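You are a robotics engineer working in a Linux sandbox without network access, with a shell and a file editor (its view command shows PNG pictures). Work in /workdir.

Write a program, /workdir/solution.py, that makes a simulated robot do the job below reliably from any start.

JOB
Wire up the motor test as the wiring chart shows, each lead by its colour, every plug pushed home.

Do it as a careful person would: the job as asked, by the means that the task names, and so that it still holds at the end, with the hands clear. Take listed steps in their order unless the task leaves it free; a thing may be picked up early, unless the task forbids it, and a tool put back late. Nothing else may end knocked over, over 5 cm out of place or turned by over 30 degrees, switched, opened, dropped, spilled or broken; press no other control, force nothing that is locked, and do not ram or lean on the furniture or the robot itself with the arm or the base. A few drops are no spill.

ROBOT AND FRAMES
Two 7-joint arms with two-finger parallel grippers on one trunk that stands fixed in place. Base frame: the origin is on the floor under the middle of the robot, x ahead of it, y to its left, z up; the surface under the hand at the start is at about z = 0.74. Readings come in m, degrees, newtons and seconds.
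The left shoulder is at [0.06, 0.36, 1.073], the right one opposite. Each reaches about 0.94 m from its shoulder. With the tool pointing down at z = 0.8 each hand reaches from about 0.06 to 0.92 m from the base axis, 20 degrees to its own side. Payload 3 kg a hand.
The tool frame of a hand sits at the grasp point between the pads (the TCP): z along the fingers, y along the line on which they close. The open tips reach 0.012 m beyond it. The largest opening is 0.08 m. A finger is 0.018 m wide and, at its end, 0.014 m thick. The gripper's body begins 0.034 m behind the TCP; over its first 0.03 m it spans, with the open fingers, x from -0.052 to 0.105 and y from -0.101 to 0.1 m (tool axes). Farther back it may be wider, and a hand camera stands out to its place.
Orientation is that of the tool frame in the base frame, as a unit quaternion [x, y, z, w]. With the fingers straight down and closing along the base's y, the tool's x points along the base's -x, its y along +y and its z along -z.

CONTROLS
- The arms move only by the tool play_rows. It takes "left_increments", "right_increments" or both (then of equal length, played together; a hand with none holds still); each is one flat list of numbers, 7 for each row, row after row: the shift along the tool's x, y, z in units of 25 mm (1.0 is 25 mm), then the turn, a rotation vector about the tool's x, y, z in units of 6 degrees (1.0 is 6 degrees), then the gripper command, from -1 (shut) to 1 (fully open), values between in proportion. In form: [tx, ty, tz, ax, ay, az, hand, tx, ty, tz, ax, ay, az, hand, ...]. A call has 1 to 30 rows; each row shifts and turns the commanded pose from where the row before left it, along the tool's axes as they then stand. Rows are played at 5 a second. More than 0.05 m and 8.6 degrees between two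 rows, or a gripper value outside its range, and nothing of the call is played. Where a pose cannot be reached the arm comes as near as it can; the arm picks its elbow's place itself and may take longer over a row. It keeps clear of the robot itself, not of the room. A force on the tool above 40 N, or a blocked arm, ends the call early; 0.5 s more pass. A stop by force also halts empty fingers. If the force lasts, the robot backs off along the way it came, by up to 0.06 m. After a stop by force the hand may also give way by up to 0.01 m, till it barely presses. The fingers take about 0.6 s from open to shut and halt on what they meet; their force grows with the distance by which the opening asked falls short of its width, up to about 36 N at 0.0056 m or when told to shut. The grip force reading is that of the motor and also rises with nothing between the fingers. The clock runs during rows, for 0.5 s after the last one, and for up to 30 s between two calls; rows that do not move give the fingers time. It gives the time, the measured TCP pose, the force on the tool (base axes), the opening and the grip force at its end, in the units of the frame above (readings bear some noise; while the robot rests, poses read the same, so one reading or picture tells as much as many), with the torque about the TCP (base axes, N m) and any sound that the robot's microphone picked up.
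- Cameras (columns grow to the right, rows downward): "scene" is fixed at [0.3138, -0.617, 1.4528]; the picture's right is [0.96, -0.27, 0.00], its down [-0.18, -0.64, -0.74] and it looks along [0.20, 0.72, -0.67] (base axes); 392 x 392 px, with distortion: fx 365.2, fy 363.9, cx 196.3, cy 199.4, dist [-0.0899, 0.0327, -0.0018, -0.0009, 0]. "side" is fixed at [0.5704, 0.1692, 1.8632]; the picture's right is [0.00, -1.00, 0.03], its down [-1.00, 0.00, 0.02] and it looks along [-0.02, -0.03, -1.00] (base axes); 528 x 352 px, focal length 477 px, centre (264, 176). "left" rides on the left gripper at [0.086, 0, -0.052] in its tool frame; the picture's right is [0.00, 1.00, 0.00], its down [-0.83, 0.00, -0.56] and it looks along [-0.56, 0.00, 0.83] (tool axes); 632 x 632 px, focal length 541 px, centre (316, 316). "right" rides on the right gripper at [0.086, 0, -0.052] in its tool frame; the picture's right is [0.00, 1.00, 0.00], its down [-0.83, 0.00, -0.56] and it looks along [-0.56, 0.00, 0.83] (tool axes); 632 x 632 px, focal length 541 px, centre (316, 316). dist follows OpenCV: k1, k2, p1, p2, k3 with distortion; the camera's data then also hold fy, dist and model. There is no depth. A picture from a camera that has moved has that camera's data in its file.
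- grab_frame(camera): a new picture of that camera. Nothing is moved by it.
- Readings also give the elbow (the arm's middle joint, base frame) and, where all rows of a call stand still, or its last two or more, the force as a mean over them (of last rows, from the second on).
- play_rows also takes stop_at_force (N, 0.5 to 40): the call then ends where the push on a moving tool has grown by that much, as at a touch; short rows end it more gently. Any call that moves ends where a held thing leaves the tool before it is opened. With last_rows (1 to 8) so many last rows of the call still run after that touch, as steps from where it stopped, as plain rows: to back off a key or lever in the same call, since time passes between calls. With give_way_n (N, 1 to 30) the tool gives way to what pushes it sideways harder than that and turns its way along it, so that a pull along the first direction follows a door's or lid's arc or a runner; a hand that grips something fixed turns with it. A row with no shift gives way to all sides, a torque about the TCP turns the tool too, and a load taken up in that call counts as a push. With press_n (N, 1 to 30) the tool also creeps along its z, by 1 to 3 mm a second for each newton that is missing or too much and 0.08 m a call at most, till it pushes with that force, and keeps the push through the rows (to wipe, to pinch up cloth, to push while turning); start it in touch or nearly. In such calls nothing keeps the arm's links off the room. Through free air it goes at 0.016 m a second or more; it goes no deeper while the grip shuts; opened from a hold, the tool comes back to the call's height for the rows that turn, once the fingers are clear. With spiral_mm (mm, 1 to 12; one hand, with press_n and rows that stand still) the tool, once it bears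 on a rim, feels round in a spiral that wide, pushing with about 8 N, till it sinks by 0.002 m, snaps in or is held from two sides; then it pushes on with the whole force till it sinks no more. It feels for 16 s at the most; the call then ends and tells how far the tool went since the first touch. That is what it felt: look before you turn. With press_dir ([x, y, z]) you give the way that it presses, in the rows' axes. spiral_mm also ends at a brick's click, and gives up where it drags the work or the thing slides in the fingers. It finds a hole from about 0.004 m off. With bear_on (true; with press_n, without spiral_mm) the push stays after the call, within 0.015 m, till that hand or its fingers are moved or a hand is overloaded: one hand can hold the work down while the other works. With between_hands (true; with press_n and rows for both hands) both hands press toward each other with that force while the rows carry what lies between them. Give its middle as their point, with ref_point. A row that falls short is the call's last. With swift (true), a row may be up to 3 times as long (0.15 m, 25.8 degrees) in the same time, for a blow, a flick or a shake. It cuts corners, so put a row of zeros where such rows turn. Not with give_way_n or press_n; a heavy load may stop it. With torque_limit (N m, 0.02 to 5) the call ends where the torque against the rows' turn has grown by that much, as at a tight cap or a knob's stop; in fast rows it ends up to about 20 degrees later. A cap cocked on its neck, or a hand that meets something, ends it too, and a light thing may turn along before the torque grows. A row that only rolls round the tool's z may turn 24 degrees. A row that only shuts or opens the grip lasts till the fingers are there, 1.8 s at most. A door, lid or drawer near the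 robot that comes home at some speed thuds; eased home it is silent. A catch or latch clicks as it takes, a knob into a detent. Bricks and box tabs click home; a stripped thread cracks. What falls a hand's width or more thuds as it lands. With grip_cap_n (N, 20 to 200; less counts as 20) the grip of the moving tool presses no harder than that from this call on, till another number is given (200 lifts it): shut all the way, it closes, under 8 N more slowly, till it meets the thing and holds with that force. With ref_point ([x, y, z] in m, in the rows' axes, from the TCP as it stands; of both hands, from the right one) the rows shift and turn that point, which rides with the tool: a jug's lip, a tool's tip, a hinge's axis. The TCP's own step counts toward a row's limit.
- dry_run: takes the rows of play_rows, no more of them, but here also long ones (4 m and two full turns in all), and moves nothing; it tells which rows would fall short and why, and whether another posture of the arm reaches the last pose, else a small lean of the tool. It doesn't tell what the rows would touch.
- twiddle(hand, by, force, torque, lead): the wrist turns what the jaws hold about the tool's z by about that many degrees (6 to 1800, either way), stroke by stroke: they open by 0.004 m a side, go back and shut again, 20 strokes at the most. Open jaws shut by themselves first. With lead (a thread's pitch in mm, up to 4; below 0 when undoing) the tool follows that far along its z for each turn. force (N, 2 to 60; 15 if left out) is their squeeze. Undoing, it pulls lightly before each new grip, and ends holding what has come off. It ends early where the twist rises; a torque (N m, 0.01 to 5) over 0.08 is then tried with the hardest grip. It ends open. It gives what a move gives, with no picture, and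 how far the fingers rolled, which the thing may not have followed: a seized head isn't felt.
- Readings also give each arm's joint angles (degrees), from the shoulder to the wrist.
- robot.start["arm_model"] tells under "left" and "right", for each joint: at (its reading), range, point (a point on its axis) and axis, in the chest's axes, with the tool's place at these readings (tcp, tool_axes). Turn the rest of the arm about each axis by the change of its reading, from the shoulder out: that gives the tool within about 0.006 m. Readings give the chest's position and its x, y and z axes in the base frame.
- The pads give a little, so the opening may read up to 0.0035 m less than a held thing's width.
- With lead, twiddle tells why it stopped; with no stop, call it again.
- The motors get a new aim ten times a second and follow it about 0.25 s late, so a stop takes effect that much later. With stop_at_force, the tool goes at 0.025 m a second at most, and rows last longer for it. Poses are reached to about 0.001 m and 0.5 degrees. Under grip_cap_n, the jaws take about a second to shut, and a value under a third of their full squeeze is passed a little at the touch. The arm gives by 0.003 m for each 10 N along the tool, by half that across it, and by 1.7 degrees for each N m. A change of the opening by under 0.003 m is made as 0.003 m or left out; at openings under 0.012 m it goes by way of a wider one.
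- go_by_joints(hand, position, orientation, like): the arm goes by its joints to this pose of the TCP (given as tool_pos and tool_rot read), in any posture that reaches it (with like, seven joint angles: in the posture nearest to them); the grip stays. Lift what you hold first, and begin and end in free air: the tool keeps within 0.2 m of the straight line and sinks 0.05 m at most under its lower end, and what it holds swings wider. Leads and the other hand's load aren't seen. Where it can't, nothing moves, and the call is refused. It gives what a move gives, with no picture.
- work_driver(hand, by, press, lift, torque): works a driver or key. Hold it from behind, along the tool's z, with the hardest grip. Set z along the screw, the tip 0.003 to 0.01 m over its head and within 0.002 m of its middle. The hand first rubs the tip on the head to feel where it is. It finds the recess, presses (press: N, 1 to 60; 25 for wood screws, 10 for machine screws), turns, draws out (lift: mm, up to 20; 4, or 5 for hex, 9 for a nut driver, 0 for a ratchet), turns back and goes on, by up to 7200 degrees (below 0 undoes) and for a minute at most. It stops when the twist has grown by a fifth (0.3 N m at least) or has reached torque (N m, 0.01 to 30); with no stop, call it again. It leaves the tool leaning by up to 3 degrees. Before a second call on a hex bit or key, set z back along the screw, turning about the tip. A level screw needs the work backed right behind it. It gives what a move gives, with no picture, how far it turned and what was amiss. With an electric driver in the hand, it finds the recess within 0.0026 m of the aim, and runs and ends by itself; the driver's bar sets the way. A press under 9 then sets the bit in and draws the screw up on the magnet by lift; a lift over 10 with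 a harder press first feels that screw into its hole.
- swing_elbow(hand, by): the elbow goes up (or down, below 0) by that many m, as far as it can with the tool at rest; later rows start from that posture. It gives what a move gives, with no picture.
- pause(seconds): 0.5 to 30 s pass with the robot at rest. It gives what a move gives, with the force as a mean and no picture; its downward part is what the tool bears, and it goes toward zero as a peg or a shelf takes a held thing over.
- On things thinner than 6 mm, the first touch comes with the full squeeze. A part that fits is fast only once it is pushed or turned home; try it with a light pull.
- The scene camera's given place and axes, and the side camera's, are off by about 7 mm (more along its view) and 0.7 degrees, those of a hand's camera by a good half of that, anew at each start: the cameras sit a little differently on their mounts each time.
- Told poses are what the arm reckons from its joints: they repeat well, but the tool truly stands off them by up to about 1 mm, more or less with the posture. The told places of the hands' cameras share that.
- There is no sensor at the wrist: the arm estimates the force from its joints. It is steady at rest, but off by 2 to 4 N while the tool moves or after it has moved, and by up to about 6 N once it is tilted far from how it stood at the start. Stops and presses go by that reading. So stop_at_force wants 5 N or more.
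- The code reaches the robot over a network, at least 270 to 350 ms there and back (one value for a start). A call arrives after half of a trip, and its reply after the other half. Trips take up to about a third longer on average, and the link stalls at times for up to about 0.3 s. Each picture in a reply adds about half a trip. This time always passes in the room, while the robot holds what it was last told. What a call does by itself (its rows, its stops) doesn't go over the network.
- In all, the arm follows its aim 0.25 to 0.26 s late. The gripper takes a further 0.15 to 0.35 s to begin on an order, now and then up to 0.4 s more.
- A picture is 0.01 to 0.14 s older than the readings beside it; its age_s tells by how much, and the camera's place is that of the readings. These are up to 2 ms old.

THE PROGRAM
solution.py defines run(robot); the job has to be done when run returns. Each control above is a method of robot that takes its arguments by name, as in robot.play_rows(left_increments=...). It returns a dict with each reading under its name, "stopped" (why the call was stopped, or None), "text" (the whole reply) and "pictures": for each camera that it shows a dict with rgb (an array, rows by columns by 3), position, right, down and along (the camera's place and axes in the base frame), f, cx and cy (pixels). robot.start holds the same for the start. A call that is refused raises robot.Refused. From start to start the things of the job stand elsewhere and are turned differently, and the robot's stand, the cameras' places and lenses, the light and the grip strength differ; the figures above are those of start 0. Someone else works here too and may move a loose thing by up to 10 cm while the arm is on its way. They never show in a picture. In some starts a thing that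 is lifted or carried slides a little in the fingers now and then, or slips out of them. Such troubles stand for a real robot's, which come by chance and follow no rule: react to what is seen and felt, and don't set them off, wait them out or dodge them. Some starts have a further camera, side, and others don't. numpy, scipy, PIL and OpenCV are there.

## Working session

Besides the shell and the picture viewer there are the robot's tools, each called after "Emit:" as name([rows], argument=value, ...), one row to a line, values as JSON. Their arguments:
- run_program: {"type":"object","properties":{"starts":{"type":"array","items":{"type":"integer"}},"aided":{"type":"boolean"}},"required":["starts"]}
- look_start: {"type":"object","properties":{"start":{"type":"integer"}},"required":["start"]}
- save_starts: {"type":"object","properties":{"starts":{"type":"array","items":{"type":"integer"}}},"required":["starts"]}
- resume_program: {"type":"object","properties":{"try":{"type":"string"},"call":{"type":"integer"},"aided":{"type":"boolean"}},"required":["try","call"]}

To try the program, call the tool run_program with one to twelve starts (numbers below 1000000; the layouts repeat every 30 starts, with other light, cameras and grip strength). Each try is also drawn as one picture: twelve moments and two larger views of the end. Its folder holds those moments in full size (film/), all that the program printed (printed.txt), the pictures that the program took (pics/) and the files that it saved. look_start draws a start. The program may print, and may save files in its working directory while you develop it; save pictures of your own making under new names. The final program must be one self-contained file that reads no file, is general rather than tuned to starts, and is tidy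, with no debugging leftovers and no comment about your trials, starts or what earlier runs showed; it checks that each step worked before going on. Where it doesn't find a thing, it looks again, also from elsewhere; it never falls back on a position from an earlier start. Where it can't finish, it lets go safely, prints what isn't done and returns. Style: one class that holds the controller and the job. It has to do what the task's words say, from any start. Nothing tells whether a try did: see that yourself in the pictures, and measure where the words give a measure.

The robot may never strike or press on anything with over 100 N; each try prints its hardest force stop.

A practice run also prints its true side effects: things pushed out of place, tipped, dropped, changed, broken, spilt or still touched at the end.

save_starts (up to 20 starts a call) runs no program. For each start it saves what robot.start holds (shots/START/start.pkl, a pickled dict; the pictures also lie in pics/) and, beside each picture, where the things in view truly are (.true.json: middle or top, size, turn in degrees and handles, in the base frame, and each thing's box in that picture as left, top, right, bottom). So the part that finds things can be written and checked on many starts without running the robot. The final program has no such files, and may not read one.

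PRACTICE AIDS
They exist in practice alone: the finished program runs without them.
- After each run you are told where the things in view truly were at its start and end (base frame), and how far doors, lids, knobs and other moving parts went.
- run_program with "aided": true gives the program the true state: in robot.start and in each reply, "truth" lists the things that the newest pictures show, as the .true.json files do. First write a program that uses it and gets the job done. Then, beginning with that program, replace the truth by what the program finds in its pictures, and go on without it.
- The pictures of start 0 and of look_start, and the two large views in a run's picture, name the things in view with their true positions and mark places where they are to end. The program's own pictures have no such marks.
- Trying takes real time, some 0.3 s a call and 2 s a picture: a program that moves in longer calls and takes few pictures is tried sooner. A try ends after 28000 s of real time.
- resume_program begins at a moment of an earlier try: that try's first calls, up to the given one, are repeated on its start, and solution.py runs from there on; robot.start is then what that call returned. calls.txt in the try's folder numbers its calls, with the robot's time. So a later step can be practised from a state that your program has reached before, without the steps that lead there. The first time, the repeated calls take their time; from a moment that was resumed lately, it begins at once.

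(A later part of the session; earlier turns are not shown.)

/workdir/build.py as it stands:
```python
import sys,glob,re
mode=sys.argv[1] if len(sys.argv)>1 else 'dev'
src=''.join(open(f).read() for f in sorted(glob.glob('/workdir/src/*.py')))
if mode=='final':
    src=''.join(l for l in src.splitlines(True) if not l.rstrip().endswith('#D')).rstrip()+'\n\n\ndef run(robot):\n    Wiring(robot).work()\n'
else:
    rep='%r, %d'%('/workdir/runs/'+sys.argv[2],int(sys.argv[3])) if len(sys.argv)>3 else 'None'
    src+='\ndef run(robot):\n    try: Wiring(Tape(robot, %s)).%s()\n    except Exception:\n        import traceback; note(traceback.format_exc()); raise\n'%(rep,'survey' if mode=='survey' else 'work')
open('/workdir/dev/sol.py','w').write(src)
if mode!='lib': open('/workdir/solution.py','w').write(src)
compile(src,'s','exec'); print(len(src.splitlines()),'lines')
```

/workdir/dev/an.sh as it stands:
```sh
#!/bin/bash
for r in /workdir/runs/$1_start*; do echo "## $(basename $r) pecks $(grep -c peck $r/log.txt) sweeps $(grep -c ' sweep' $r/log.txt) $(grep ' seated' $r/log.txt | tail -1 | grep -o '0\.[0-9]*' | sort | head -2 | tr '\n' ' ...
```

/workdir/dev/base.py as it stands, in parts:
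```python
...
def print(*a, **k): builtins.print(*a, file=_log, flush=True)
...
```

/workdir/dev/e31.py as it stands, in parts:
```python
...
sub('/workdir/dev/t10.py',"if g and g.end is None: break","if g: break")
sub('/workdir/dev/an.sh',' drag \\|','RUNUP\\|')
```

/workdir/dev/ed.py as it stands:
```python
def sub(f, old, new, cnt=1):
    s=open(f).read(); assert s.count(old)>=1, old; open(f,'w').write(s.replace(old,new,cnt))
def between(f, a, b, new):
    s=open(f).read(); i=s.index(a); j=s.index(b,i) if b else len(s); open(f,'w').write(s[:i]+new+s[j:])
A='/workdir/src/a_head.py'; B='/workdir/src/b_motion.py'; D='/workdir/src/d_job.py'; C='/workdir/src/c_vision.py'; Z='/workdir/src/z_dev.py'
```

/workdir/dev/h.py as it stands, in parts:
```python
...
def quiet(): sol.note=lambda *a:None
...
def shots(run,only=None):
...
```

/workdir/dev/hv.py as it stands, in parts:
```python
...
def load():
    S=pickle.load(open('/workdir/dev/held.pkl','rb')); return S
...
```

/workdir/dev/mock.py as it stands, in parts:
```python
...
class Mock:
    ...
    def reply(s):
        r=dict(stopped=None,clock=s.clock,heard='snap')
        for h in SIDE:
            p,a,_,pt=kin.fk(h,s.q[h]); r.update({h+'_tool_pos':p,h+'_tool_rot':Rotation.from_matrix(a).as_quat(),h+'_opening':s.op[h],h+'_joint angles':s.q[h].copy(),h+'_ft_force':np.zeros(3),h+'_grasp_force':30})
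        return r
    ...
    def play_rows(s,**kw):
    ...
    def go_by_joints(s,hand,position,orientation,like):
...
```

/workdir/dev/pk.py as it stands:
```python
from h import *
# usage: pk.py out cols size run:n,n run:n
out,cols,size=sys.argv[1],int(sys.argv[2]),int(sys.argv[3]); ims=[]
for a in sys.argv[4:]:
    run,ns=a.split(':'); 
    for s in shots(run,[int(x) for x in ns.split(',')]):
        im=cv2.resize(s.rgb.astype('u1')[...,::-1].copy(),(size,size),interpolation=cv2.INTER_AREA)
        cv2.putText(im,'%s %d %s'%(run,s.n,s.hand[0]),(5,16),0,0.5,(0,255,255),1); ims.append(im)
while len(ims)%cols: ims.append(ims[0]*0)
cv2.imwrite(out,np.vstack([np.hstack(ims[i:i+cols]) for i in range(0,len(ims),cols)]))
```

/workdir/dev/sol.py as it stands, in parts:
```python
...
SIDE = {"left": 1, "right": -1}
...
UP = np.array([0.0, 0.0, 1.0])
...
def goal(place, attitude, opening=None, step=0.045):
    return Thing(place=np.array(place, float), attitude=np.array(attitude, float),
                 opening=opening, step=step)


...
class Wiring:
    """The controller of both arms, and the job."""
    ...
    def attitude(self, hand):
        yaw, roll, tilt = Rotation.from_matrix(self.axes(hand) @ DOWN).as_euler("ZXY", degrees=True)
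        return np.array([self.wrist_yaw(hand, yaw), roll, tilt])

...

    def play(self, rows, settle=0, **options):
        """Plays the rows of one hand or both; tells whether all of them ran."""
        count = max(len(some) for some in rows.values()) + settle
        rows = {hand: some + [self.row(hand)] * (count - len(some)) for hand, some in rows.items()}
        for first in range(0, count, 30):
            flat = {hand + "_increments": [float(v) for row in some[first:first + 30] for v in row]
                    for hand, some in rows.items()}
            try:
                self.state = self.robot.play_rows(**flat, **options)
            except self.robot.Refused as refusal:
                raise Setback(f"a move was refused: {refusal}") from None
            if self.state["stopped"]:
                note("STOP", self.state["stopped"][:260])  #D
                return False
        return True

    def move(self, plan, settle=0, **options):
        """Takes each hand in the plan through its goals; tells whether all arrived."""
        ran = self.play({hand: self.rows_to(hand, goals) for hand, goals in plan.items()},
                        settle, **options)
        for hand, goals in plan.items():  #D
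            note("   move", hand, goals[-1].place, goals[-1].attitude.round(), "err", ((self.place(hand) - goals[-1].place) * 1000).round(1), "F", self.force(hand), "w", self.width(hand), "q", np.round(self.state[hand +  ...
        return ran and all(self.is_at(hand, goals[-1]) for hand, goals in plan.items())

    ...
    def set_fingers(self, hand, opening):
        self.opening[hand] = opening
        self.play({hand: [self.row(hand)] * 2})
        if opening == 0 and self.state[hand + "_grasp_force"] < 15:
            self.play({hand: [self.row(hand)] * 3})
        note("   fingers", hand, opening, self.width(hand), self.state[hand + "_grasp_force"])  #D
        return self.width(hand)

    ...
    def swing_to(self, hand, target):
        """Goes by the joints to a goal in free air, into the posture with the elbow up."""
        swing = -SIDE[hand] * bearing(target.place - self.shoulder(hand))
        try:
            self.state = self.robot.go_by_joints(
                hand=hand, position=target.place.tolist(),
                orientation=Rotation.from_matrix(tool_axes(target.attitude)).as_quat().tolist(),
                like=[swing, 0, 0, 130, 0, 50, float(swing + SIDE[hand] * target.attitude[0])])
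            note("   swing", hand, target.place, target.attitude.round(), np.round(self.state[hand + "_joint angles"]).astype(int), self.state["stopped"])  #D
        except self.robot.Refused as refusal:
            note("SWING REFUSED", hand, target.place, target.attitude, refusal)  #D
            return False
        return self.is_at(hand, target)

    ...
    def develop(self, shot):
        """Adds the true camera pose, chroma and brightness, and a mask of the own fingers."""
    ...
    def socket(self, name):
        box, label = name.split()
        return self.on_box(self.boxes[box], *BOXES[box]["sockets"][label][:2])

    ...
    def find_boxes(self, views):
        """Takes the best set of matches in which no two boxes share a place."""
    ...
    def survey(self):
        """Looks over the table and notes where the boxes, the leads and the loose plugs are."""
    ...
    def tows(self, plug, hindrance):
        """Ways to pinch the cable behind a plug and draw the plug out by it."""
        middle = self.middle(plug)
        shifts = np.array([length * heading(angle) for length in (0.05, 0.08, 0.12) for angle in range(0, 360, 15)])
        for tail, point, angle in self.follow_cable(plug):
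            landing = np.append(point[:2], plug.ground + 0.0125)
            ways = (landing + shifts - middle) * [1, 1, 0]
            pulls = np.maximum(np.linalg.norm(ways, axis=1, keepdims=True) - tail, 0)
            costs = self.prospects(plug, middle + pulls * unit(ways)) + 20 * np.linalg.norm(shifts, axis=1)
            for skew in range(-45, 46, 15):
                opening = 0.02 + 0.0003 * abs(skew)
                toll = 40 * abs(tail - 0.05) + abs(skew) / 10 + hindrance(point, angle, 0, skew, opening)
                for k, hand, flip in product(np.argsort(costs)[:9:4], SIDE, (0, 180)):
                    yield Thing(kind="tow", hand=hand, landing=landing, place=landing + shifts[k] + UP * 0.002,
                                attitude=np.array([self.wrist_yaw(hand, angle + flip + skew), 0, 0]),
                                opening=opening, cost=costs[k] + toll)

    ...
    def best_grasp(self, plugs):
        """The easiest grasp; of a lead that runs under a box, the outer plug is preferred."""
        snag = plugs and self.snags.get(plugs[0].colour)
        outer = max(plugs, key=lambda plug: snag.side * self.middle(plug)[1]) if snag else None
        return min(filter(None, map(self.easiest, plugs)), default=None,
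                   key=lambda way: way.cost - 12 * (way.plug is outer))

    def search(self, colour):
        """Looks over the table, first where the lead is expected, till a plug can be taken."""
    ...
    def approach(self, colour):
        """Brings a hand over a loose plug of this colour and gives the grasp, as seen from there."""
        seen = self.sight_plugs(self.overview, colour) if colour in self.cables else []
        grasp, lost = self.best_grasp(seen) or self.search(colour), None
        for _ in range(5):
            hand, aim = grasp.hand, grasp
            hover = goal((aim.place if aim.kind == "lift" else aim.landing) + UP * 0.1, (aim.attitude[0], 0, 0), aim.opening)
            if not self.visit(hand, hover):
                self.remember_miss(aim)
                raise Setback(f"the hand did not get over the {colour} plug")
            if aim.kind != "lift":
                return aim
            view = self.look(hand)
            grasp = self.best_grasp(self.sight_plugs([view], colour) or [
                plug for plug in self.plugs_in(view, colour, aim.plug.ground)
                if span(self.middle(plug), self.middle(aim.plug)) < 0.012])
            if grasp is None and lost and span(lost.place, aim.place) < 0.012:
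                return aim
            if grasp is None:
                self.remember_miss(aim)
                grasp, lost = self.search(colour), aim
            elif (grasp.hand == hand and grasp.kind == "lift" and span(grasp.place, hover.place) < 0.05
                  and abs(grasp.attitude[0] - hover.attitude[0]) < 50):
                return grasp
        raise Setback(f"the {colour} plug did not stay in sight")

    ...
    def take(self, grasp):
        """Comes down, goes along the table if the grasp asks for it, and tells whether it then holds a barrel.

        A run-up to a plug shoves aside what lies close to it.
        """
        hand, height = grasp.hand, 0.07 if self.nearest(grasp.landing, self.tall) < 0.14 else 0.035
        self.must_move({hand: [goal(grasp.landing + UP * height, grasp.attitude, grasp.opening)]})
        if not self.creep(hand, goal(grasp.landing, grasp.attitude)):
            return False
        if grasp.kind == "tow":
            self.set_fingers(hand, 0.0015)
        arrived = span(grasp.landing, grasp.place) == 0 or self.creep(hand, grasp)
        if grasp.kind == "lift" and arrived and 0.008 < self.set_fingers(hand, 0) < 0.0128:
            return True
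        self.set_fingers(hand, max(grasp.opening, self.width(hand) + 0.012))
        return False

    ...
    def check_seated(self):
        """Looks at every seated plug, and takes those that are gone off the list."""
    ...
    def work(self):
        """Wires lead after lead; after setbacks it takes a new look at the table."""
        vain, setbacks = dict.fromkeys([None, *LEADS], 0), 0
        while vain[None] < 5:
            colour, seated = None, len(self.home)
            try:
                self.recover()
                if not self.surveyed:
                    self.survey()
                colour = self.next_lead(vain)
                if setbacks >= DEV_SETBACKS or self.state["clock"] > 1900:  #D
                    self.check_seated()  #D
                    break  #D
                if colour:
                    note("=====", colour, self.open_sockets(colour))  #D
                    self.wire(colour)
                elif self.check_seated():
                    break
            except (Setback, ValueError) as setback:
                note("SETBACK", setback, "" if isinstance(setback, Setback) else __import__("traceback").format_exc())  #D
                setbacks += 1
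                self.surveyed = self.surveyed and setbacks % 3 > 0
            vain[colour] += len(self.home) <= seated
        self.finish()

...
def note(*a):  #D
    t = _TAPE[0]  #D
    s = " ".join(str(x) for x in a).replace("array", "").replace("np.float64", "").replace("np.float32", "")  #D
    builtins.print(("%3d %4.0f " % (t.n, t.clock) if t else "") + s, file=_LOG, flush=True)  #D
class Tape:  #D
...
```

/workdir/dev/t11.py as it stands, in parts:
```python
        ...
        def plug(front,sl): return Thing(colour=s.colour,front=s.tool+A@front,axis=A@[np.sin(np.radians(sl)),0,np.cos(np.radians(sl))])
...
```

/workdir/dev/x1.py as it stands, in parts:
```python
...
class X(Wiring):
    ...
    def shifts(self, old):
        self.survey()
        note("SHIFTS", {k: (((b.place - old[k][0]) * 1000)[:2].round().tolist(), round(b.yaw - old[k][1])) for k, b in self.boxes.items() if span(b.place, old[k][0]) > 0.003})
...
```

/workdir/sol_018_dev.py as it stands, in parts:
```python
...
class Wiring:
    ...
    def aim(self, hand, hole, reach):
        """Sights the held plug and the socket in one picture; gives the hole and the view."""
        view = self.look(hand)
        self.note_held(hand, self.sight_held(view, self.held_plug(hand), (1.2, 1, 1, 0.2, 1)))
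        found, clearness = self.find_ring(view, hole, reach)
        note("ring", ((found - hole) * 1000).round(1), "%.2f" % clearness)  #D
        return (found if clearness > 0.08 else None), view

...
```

```bash
cd /workdir; for s in 36 40 38 39; do echo "## $s"; awk '/XBEFORE/{p=1} p' runs/037_start$s/log.txt | grep -E "XBEF|XAFT|XSET|STOP|fingers right 0.0015|fingers left 0.0015" | sed -E 's/ +/ /g; s/\(the readings.*//; s/; the commanded.*//; s/, 0.746\]//g; s/, 90\)/)/g' | cut -c1-230; done
```

```text
## 36
 20 55 XBEFORE yellow shove 0.042 right [ 0.4562 -0.3135 0.746 ] [ 0.5021 -0.3126 0.7567] [ 0.4262 -0.314 0.7567] [-88.9478 0. 0. ] [([0.454, -0.273, -185.0), ([0.45, -0.313, -185.0)]
 27 70 XAFTER [([0.453, -0.271, -179.0), ([0.367, -0.307, -195.0)]
 34 85 XBEFORE red tow 0.07 left [0.5726 0.4929 0.746 ] [0.6415 0.4809 0.7525] [0.7188 0.4602 0.7545] [-28.071 0. 0. ] [([0.568, 0.493, -189.0), ([0.562, 0.453, -189.0)]
 37 92 fingers left 0.0015 0.0014 43.2
 38 93 STOP stopped in row 3 (left hand): the force on the tool changed by as much as was asked
 39 95 STOP stopped in row 6 (left hand): the force on the tool passed its limit at 40 N 
 43 101 XAFTER [([0.595, 0.501, -198.0), ([0.562, 0.453, -189.0)]
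 58 129 XBEFORE black tow 0.11 right [ 0.5607 -0.1437 0.746 ] [ 0.6421 -0.21 0.7525] [ 0.7114 -0.25 0.7545] [-39.9604 0. 0. ] [([0.583, -0.112, -220.0), ([0.557, -0.143, -220.0)]
 61 134 fingers right 0.0015 0.0016 42.9
 62 136 STOP stopped in row 6 (right hand): the force on the tool passed its limit at 40 N 
 67 145 XAFTER [([0.583, -0.112, -220.0), ([0.621, -0.185, -228.0)]
 74 162 XBEFORE blue shove 0.056 left [0.4273 0.5425 0.746 ] [0.4716 0.5324 0.7567] [0.3981 0.5491 0.7567] [77.2542 0. 0. ] [([0.424, 0.582, -180.0), ([0.424, 0.542, -180.0)]
 81 176 XAFTER [([0.417, 0.585, -161.0), ([0.342, 0.559, -183.0)]
## 40
 43 102 XBEFORE red tow 0.11 left [0.5996 0.3299 0.746 ] [0.7114 0.3252 0.7525] [0.7914 0.3252 0.7545] [-32.6839 0. 0. ] [([0.599, 0.334, -183.0), ([0.597, 0.294, -183.0)]
 46 109 fingers left 0.0015 0.0016 35.2
 51 118 XAFTER [([0.68, 0.354, -185.0), ([0.609, 0.295, -183.0)]
 56 128 XBEFORE black shove 0.056 right [ 0.4729 -0.18 0.746 ] [ 0.4305 -0.1645 0.756 ] [ 0.5454 -0.234 0.756 ] [ 58.8437 0. -20. ] [([0.474, -0.144, -190.0), ([0.468, -0.183, -190.0)]
 59 136 STOP stopped in row 21 (right hand): the force on the tool changed by as much as was asked
 60 138 STOP stopped in row 4 (right hand): the force on the tool changed by as much as was asked
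 64 143 XAFTER [([0.483, -0.152, -194.0), ([0.555, -0.237, -31.0)]
 71 156 XBEFORE blue tow 0.042 left [0.5216 0.3517 0.746 ] [0.5629 0.3593 0.7525] [0.6401 0.3386 0.7545] [10.4234 0. 0. ] [([0.513, 0.394, -170.0), ([0.521, 0.355, -170.0)]
 74 161 fingers left 0.0015 0.0018 34.7
 75 163 STOP stopped in row 4 (left hand): the force on the tool changed by as much as was asked
 76 165 STOP stopped in row 6 (left hand): the force on the tool changed by as much as was asked
 80 170 XAFTER [([0.513, 0.395, -170.0), ([0.551, 0.344, -169.0)]
## 38
 20 55 XBEFORE yellow tow 0.042 right [ 0.4115 -0.3164 0.746 ] [ 0.4508 -0.3312 0.7525] [ 0.5201 -0.3712 0.7545] [-20.5857 0. 0. ] [([0.407, -0.317, -200.0), ([0.393, -0.354, -200.0)]
 23 60 fingers right 0.0015 0.002 29.2
 24 62 STOP stopped in row 6 (right hand): the force on the tool passed its limit at 40 N 
 29 71 XAFTER [([0.476, -0.353, -197.0), ([0.401, -0.357, -207.0)]
 35 83 XBEFORE red shove 0.07 left [0.5603 0.3795 0.746 ] [0.5615 0.402 0.7567] [0.5572 0.3196 0.7567] [-183.0041 0. 0. ] [([0.558, 0.38, -182.0), ([0.556, 0.34, -182.0)]
 42 98 XAFTER [([0.549, 0.294, -171.0), ([0.553, 0.283, -172.0)]
 57 131 XBEFORE black tow 0.11 right [ 0.504 -0.2364 0.746 ] [ 0.6081 -0.2497 0.7525] [ 0.6854 -0.2704 0.7545] [22.1978 0. 0. ] [([0.505, -0.197, -188.0), ([0.5, -0.237, -188.0)]
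 60 138 fingers right 0.0015 0.0024 29.3
 65 148 XAFTER [([0.505, -0.198, -189.0), ([0.578, -0.276, -187.0)]
 72 161 XBEFORE blue tow 0.056 left [0.4037 0.3762 0.746 ] [0.4593 0.3814 0.7525] [0.4593 0.2614 0.7545] [13.2601 0. 0. ] [([0.402, 0.376, -179.0), ([0.402, 0.336, -179.0)]
 75 168 fingers left 0.0015 0.002 28.9
 80 179 XAFTER [([0.405, 0.277, -202.0), ([0.371, 0.272, 0.749], -183.0, 72)]
## 39
 19 50 XBEFORE yellow shove 0.07 right [ 0.4971 -0.4508 0.746 ] [ 0.5414 -0.4521 0.7567] [ 0.4671 -0.4499 0.7567] [88.3296 0. 0. ] [([0.493, -0.453, -160.0), ([0.515, -0.489, -162.0)]
 26 64 XAFTER [([0.424, -0.449, -159.0), ([0.507, -0.495, -175.0)]
 33 75 XBEFORE red tow 0.11 left [0.4295 0.2595 0.746 ] [0.5406 0.2728 0.7525] [0.5972 0.3293 0.7545] [4.54 0. 0. ] [([0.425, 0.257, -172.0), ([0.467, 0.226, -184.0)]
 36 80 fingers left 0.0015 0.002 30.4
 41 90 XAFTER [([0.489, 0.29, -153.0), ([0.467, 0.225, -180.0)]
 47 101 XBEFORE black tow 0.056 right [ 0.586 -0.2856 0.746 ] [ 0.6395 -0.3019 0.7525] [ 0.6603 -0.3792 0.7545] [13.0846 0. 0. ] [([0.582, -0.287, -197.0), ([0.571, -0.326, -214.0)]
 50 107 fingers right 0.0015 0.002 30.5
 55 116 XAFTER [([0.599, -0.361, -191.0), ([0.583, -0.37, -213.0)]
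 61 130 XBEFORE blue shove 0.042 left [0.6479 0.3052 0.746 ] [0.6939 0.3071 0.7561] [0.5581 0.3122 0.7561] [87.86 0. 20. ] [([0.647, 0.341, -187.0), ([0.654, 0.325, -205.0)]
 68 147 XAFTER [([0.639, 0.347, -161.0), ([0.509, 0.324, -190.0)]
```

```bash
cd /workdir; awk '$1+0>=35 && $1+0<=41' runs/037_start36/log.txt | sed -E 's/ +/ /g; s/ q \[.*//' | cut -c1-130;  awk '$1+0>=60 && $1+0<=64' runs/037_start36/log.txt | sed -E 's/ +/ /g; s/ q \[.*//' | cut -c1-130; cd dev; python3 pk.py ../v/a.png 3 330 037_start36:42,66 037_start38:28,64,79 037_start39:40
```

```text
 35 86 move left [0.6415 0.4809 0.8225] [-28. 0. 0.] err [-0.3 0.7 0.7] F [-0.8 -1.1 -0.1] w 0.0241
 36 90 move left [0.6415 0.4809 0.7525] [-28. 0. 0.] err [ 0.4 -0.7 0.4] F [-1.2 -0.7 3.1] w 0.0241
 37 92 fingers left 0.0015 0.0014 43.2
 38 93 STOP stopped in row 3 (left hand): the force on the tool changed by as much as was asked; the commanded pose now lies on th
 38 93 move left [0.7188 0.4602 0.7545] [-28. 0. 0.] err [-72. 19. -1.6] F [-1.5 -2.8 2.9] w 0.0014
 39 95 STOP stopped in row 6 (left hand): the force on the tool passed its limit at 40 N (the readings are from after the stop); t
 39 95 move left [0.7188 0.4602 0.7545] [-28. 0. 0.] err [-54.1 13.6 -1.6] F [-2.8 -1.6 1.6] w 0.0014
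 40 97 fingers left 0.0245 0.0244 0.0
 41 99 move left [0.6647 0.474 0.88 ] [-28. 0. 0.] err [ 0.2 0.3 -0.3] F [ 0.5 -1.2 0. ] w 0.0244
 60 132 move right [ 0.6421 -0.21 0.7525] [-40. 0. 0.] err [-0.1 0.1 -0.3] F [-0.1 2.2 2.7] w 0.02
 61 134 fingers right 0.0015 0.0016 42.9
 62 136 STOP stopped in row 6 (right hand): the force on the tool passed its limit at 40 N (the readings are from after the stop);
 62 136 move right [ 0.7114 -0.25 0.7545] [-40. 0. 0.] err [-50.5 28.3 -2.3] F [0.8 2.3 0.8] w 0.0016
 63 139 move right [ 0.7114 -0.25 0.7545] [-40. 0. 0.] err [-0.4 0.3 -0.3] F [ 0.4 1.9 -0.8] w 0.0016
 64 141 fingers right 0.02 0.0205 0.1
```

View /workdir/v/a.png

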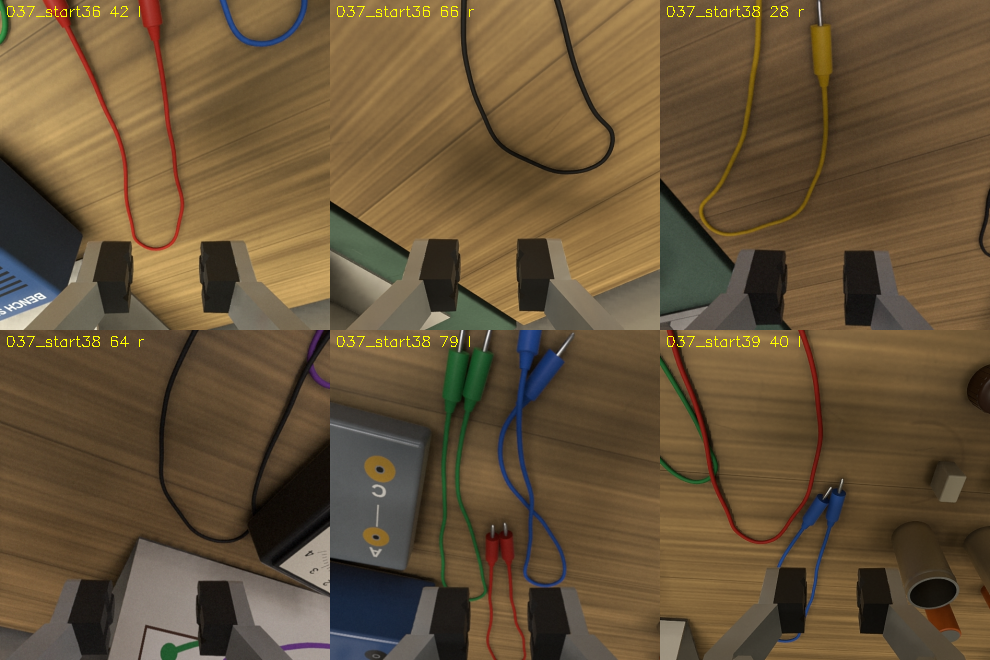

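```bash
cd /workdir/dev; python3 - <<'E'
from ed import *
sub(D,"place=landing + shifts[k] + UP * 0.002,","place=landing + shifts[k] + UP * 0.012,")
sub(D,'''            self.set_fingers(hand, 0.0015)
''','''            self.set_fingers(hand, 0.0015)
            self.move({hand: [goal(grasp.landing + UP * 0.012, grasp.attitude, step=0.006)]})
''')
sub(B,'''                self.state = self.robot.play_rows(**flat, **options)
''','''                self.take_in(self.robot.play_rows(**flat, **options))
''')
sub(B,'''            self.state = self.robot.go_by_joints(
''','''            self.take_in(self.robot.go_by_joints(
''')
sub(B,'''float(swing + SIDE[hand] * target.attitude[0])])
''','''float(swing + SIDE[hand] * target.attitude[0])]))
''')
sub(B,'''    def play(self, rows''','''    def take_in(self, reply):
        """Keeps the readings; the sound of a plug that pops out, or of a fall, calls for a new survey."""
        self.state = reply
        if any(sound in str(reply.get("heard")) for sound in ("pop", "thud")):
            note("HEARD", reply["heard"])  #D
            self.surveyed = False

    def play(self, rows''')
sub(D,'''                if not self.surveyed:
                    self.survey()
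''','''                if not self.surveyed:
                    self.check_seated()
''')
E
sed -i 's/RUNUP\\|/RUNUP\\|TOW\\|SHOVE\\|HEARD\\|/' an.sh; cd ..; awk '$1+0>=258 && $1+0<=285' runs/036_start2/log.txt | sed -E 's/ +/ /g; s/ q \[.*//; s/TRUE.*//' | cut -c1-130; awk '$1+0>=566 && $1+0<=590' runs/036_start6/log.txt | sed -E 's/ +/ /g; s/ q \[.*//; s/TRUE.*//' | cut -c1-100 | head -12
```

```text
258 782 move left [0.754 0.2 0.8464] [-180. 0. -1.] err [-0.1 -0.2 1.3] F [-1.2 0.4 -0.2] w 0.011
259 784 move left [0.7292 0.2078 0.9109] [-180. 0. -1.] err [-0.6 0.3 -1.3] F [-0.9 -0.2 0.2] w 0.011
260 784 held score 3.22 sides 0.28 face 0.50 front [-1.5 0.9 22.4] slant 1.7 
260 784 ring [0. 0. 0.] 0.42
260 784 ridge black 1.0 1.0 0.0043
260 784 cable black offset 4.3 1.0 1.0
261 788 move left [0.7294 0.2081 0.8595] [-180. 0. -2.] err [0.2 0.2 1.1] F [-1.3 0.7 0.1] w 0.011
262 788 held score 3.53 sides 0.25 face 1.00 front [-1.9 0.9 23.1] slant 1.6 
262 788 ring [ 0.1 -0.5 0. ] 0.37
263 791 move left [0.7298 0.2077 0.8493] [-180. 0. -2.] err [ 0.6 0.2 -0.2] F [0.2 1.2 0.9] w 0.011
264 792 move left [0.7298 0.2077 0.8493] [-180. 0. -2.] err [ 0.5 -0.5 -0. ] F [0.7 1.7 2.2] w 0.011
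265 795 peck (0, 0) start [ 0.3 -0.7 3. ] end [-0.3 -0. -3.7] depth 3.7 F [-1.3 0.3 4.9]
266 796 peck (0, 0) start [ 0.3 -0.7 3. ] end [-0.4 0.1 -5.3] depth 5.3 F [-1.5 0.1 7.8]
267 799 press 26 True [0.728 0.2065 0.7963] F [-1.3 -2.6 27.1] w 0.011
268 801 rise 0.00 None
268 801 home supply NEG True [-0.5 0.2 14.4] tip_error 2.1
269 803 fingers left 0.024 0.0241 0.1
270 805 move left [0.7289 0.2078 0.99 ] [-180. 0. -1.] err [ 0.3 1.2 -1.8] F [0. 0.9 0.6] w 0.0241
270 805 ===== blue ['ammeter NEG', 'stand B']
271 811 swing left [0.4892 0.3284 0.97 ] [-9. 0. 0.] [ 2 -12 2 148 0 43 -5] None
272 813 move left [0.4892 0.3284 0.8552] [-9. 0. 0.] err [-1.3 0.2 -0.3] F [-0.9 0.9 1. ] w 0.0201
274 817 move left [0.4886 0.2707 0.8552] [7. 0. 0.] err [ 1.2 -0.5 0.4] F [-0.6 1.9 1.1] w 0.0201
276 821 move left [0.4882 0.33 0.8551] [-8. 0. 0.] err [ 0.1 0.9 -0.1] F [-1.2 1.1 0.1] w 0.0201
278 826 move left [0.4887 0.271 0.8551] [7. 0. 0.] err [-0.3 -0.9 -0.7] F [-2.3 0.3 0.5] w 0.0201
280 830 move left [0.4884 0.3302 0.8551] [-8. 0. 0.] err [ 0.4 -0.1 0.4] F [-1.5 1.5 0.2] w 0.0201
281 830 SETBACK the blue plug did not stay in sight 
282 833 move left [0.4888 0.3301 0.95 ] [-8. 0. -0.] err [-0.6 0.2 -0.7] F [-1.2 1. -0.7] w 0.0241
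282 833 ===== blue ['ammeter NEG', 'stand B']
283 836 move left [0.4892 0.3284 0.8552] [-9. 0. 0.] err [ 0.2 -0. 0.1] F [-1.5 -0.1 3. ] w 0.0201
284 836 grasp blue left [0.4885 0.3299 0.7551] [-10. 0. 0.] 0 cost 1.4 score 0.90 [0.4885 0.3299 0.7459] 170 
285 839 move left [0.4885 0.3299 0.7901] [-10. 0. 0.] err [ 0.2 0.4 -0.1] F [-0.7 -1.3 0.6] w 0.0201
566 1434 STOP stopped in row 2 (left hand): the force on the tool changed by as much as was asked; t
566 1434 move left [0.3197 0.1835 0.7551] [-79. 0. 0.] err [-0.9 -0.7 26.5] F [0.6 2.4 1.8] w 0.0293
566 1434 SETBACK the fingers did not close on the blue plug alone 
567 1436 move left [0.3188 0.1828 0.95 ] [-79. -0. 0.] err [-0.5 0.8 -0.8] F [ 0.2 2.5 -0.3] w 0.029
567 1436 ===== blue ['ammeter NEG']
568 1438 move left [0.3183 0.1836 0.97 ] [-79. -0. 0.] err [0.4 0. 0.6] F [ 1.5 1.2 -0.4] w 0.0293
569 1442 swing left [0.2982 0.06 1.0511] [ 0. 0. 15.] [ 46 -22 0 143 12 69 41] None
570 1443 move left [0.2982 0.06 1.0511] [ 0. 0. 15.] err [ 0.1 -0. 0. ] F [1.6 1.9 1.1] w 0.0443
572 1450 swing left [0.42 0.48 1.1 ] [-90. 0. 0.] [ -17 -31 -1 145 -1 66 -108] None
573 1455 move right [0.3192 0.1846 0.8552] [102. 0. 0.] err [-1.8 0.2 0.3] F [ 0.5 -0.8 0.9] w 0.029
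575 1458 move right [0.3174 0.1848 0.97 ] [102. 0. -0.] err [ 0.2 -0.4 -0.4] F [0.9 2.7 0.5] w 0.029
576 1462 swing right [ 0.42 -0.48 1.1 ] [90. 0. 0.] [ -17 -31 -1 145 -1 66 -108] None
```

```bash
cd /workdir/dev; python3 - <<'E'
from ed import *
sub(D,'''        grasp, lost = self.best_grasp(seen) or self.search(colour), None
        for _ in range(5):
''','''        grasp, lost, view = self.best_grasp(seen) or self.search(colour), None, None
        for attempt in range(5):
''')
sub(D,'''            if aim.kind != "lift":
''','''            if aim.kind != "lift" or (attempt > 1 and aim.plug.view is view):
''')
E
cd ..; python3 build.py lib; cd dev; cat > t63.py <<'E'
from h import *
run='036_start6'
n0=sol.note; quiet()
w=Wiring(Tape(None,'/workdir/runs/'+run,9999)); w.survey(); sol.note=n0
w.home={'stand D':'green','voltmeter POS':'green','stand C':'purple','voltmeter NEG':'purple','stand A':'black','supply NEG':'black','stand B':'blue'}
w.laid={c:np.zeros(3) for c in ('green','purple','black','blue')}
S=[s for s in shots(run) if 342<s.n<363]; print([s.n for s in S])
for s in S: s.rgb=s.rgb.astype('u1')
V=[w.develop(s) for s in S]; t=time.process_time(); w.find_boxes(V); print(time.process_time()-t,{k:(b.place,round(b.yaw)) for k,b in w.boxes.items()}, w.socket('voltmeter POS'))
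run='036_start12'; quiet()
w=Wiring.__new__(Wiring); w.__dict__.update(pickle.load(open('/tmp/w12.pkl','rb'))); w.misses=[]; sol.note=n0
w.home['stand C']='purple'
S=[s for s in shots(run) if 503<s.n<521]
for s in S: s.rgb=s.rgb.astype('u1')
V=[w.develop(s) for s in S]; t=time.process_time(); w.find_boxes(V); print(time.process_time()-t,{k:(b.place,round(b.yaw)) for k,b in w.boxes.items()})
E
python3 t63.py
```

```text
1803 lines
[347, 348, 352, 353, 357, 358, 362]
 15   34 box voltmeter [(([0.404, 0.244]), -89, (0.91)), (([ 0.646, -0.   ]), -5, (0.36)), (([0.405, 0.108]), 91, (0.35))]
3.7501490199999985 {'supply': (array([0.6393, 0.273 , 0.811 ]), 2), 'switch': (array([0.6459, 0.1233, 0.791 ]), 0), 'ammeter': (array([ 0.6477, -0.0022,  0.791 ]), -2), 'voltmeter': (array([0.4039, 0.2442, 0.791 ]), -89), 'stand': (array([0.5157, 0.1989, 0.773 ]), 1)} [0.3759 0.2435 0.791 ]
 15   34 box stand [(([0.559, 0.105]), 3, (1.07)), (([0.557, 0.135]), 3, (0.63)), (([0.561, 0.073]), 3, (0.67))]
3.292415372999997 {'supply': (array([0.6901, 0.1645, 0.811 ]), 11), 'switch': (array([0.6947, 0.0214, 0.791 ]), 0), 'ammeter': (array([ 0.6745, -0.1016,  0.791 ]), 9), 'voltmeter': (array([ 0.4806, -0.0997,  0.791 ]), 9), 'stand': (array([0.559 , 0.1053, 0.773 ]), 3)}
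```

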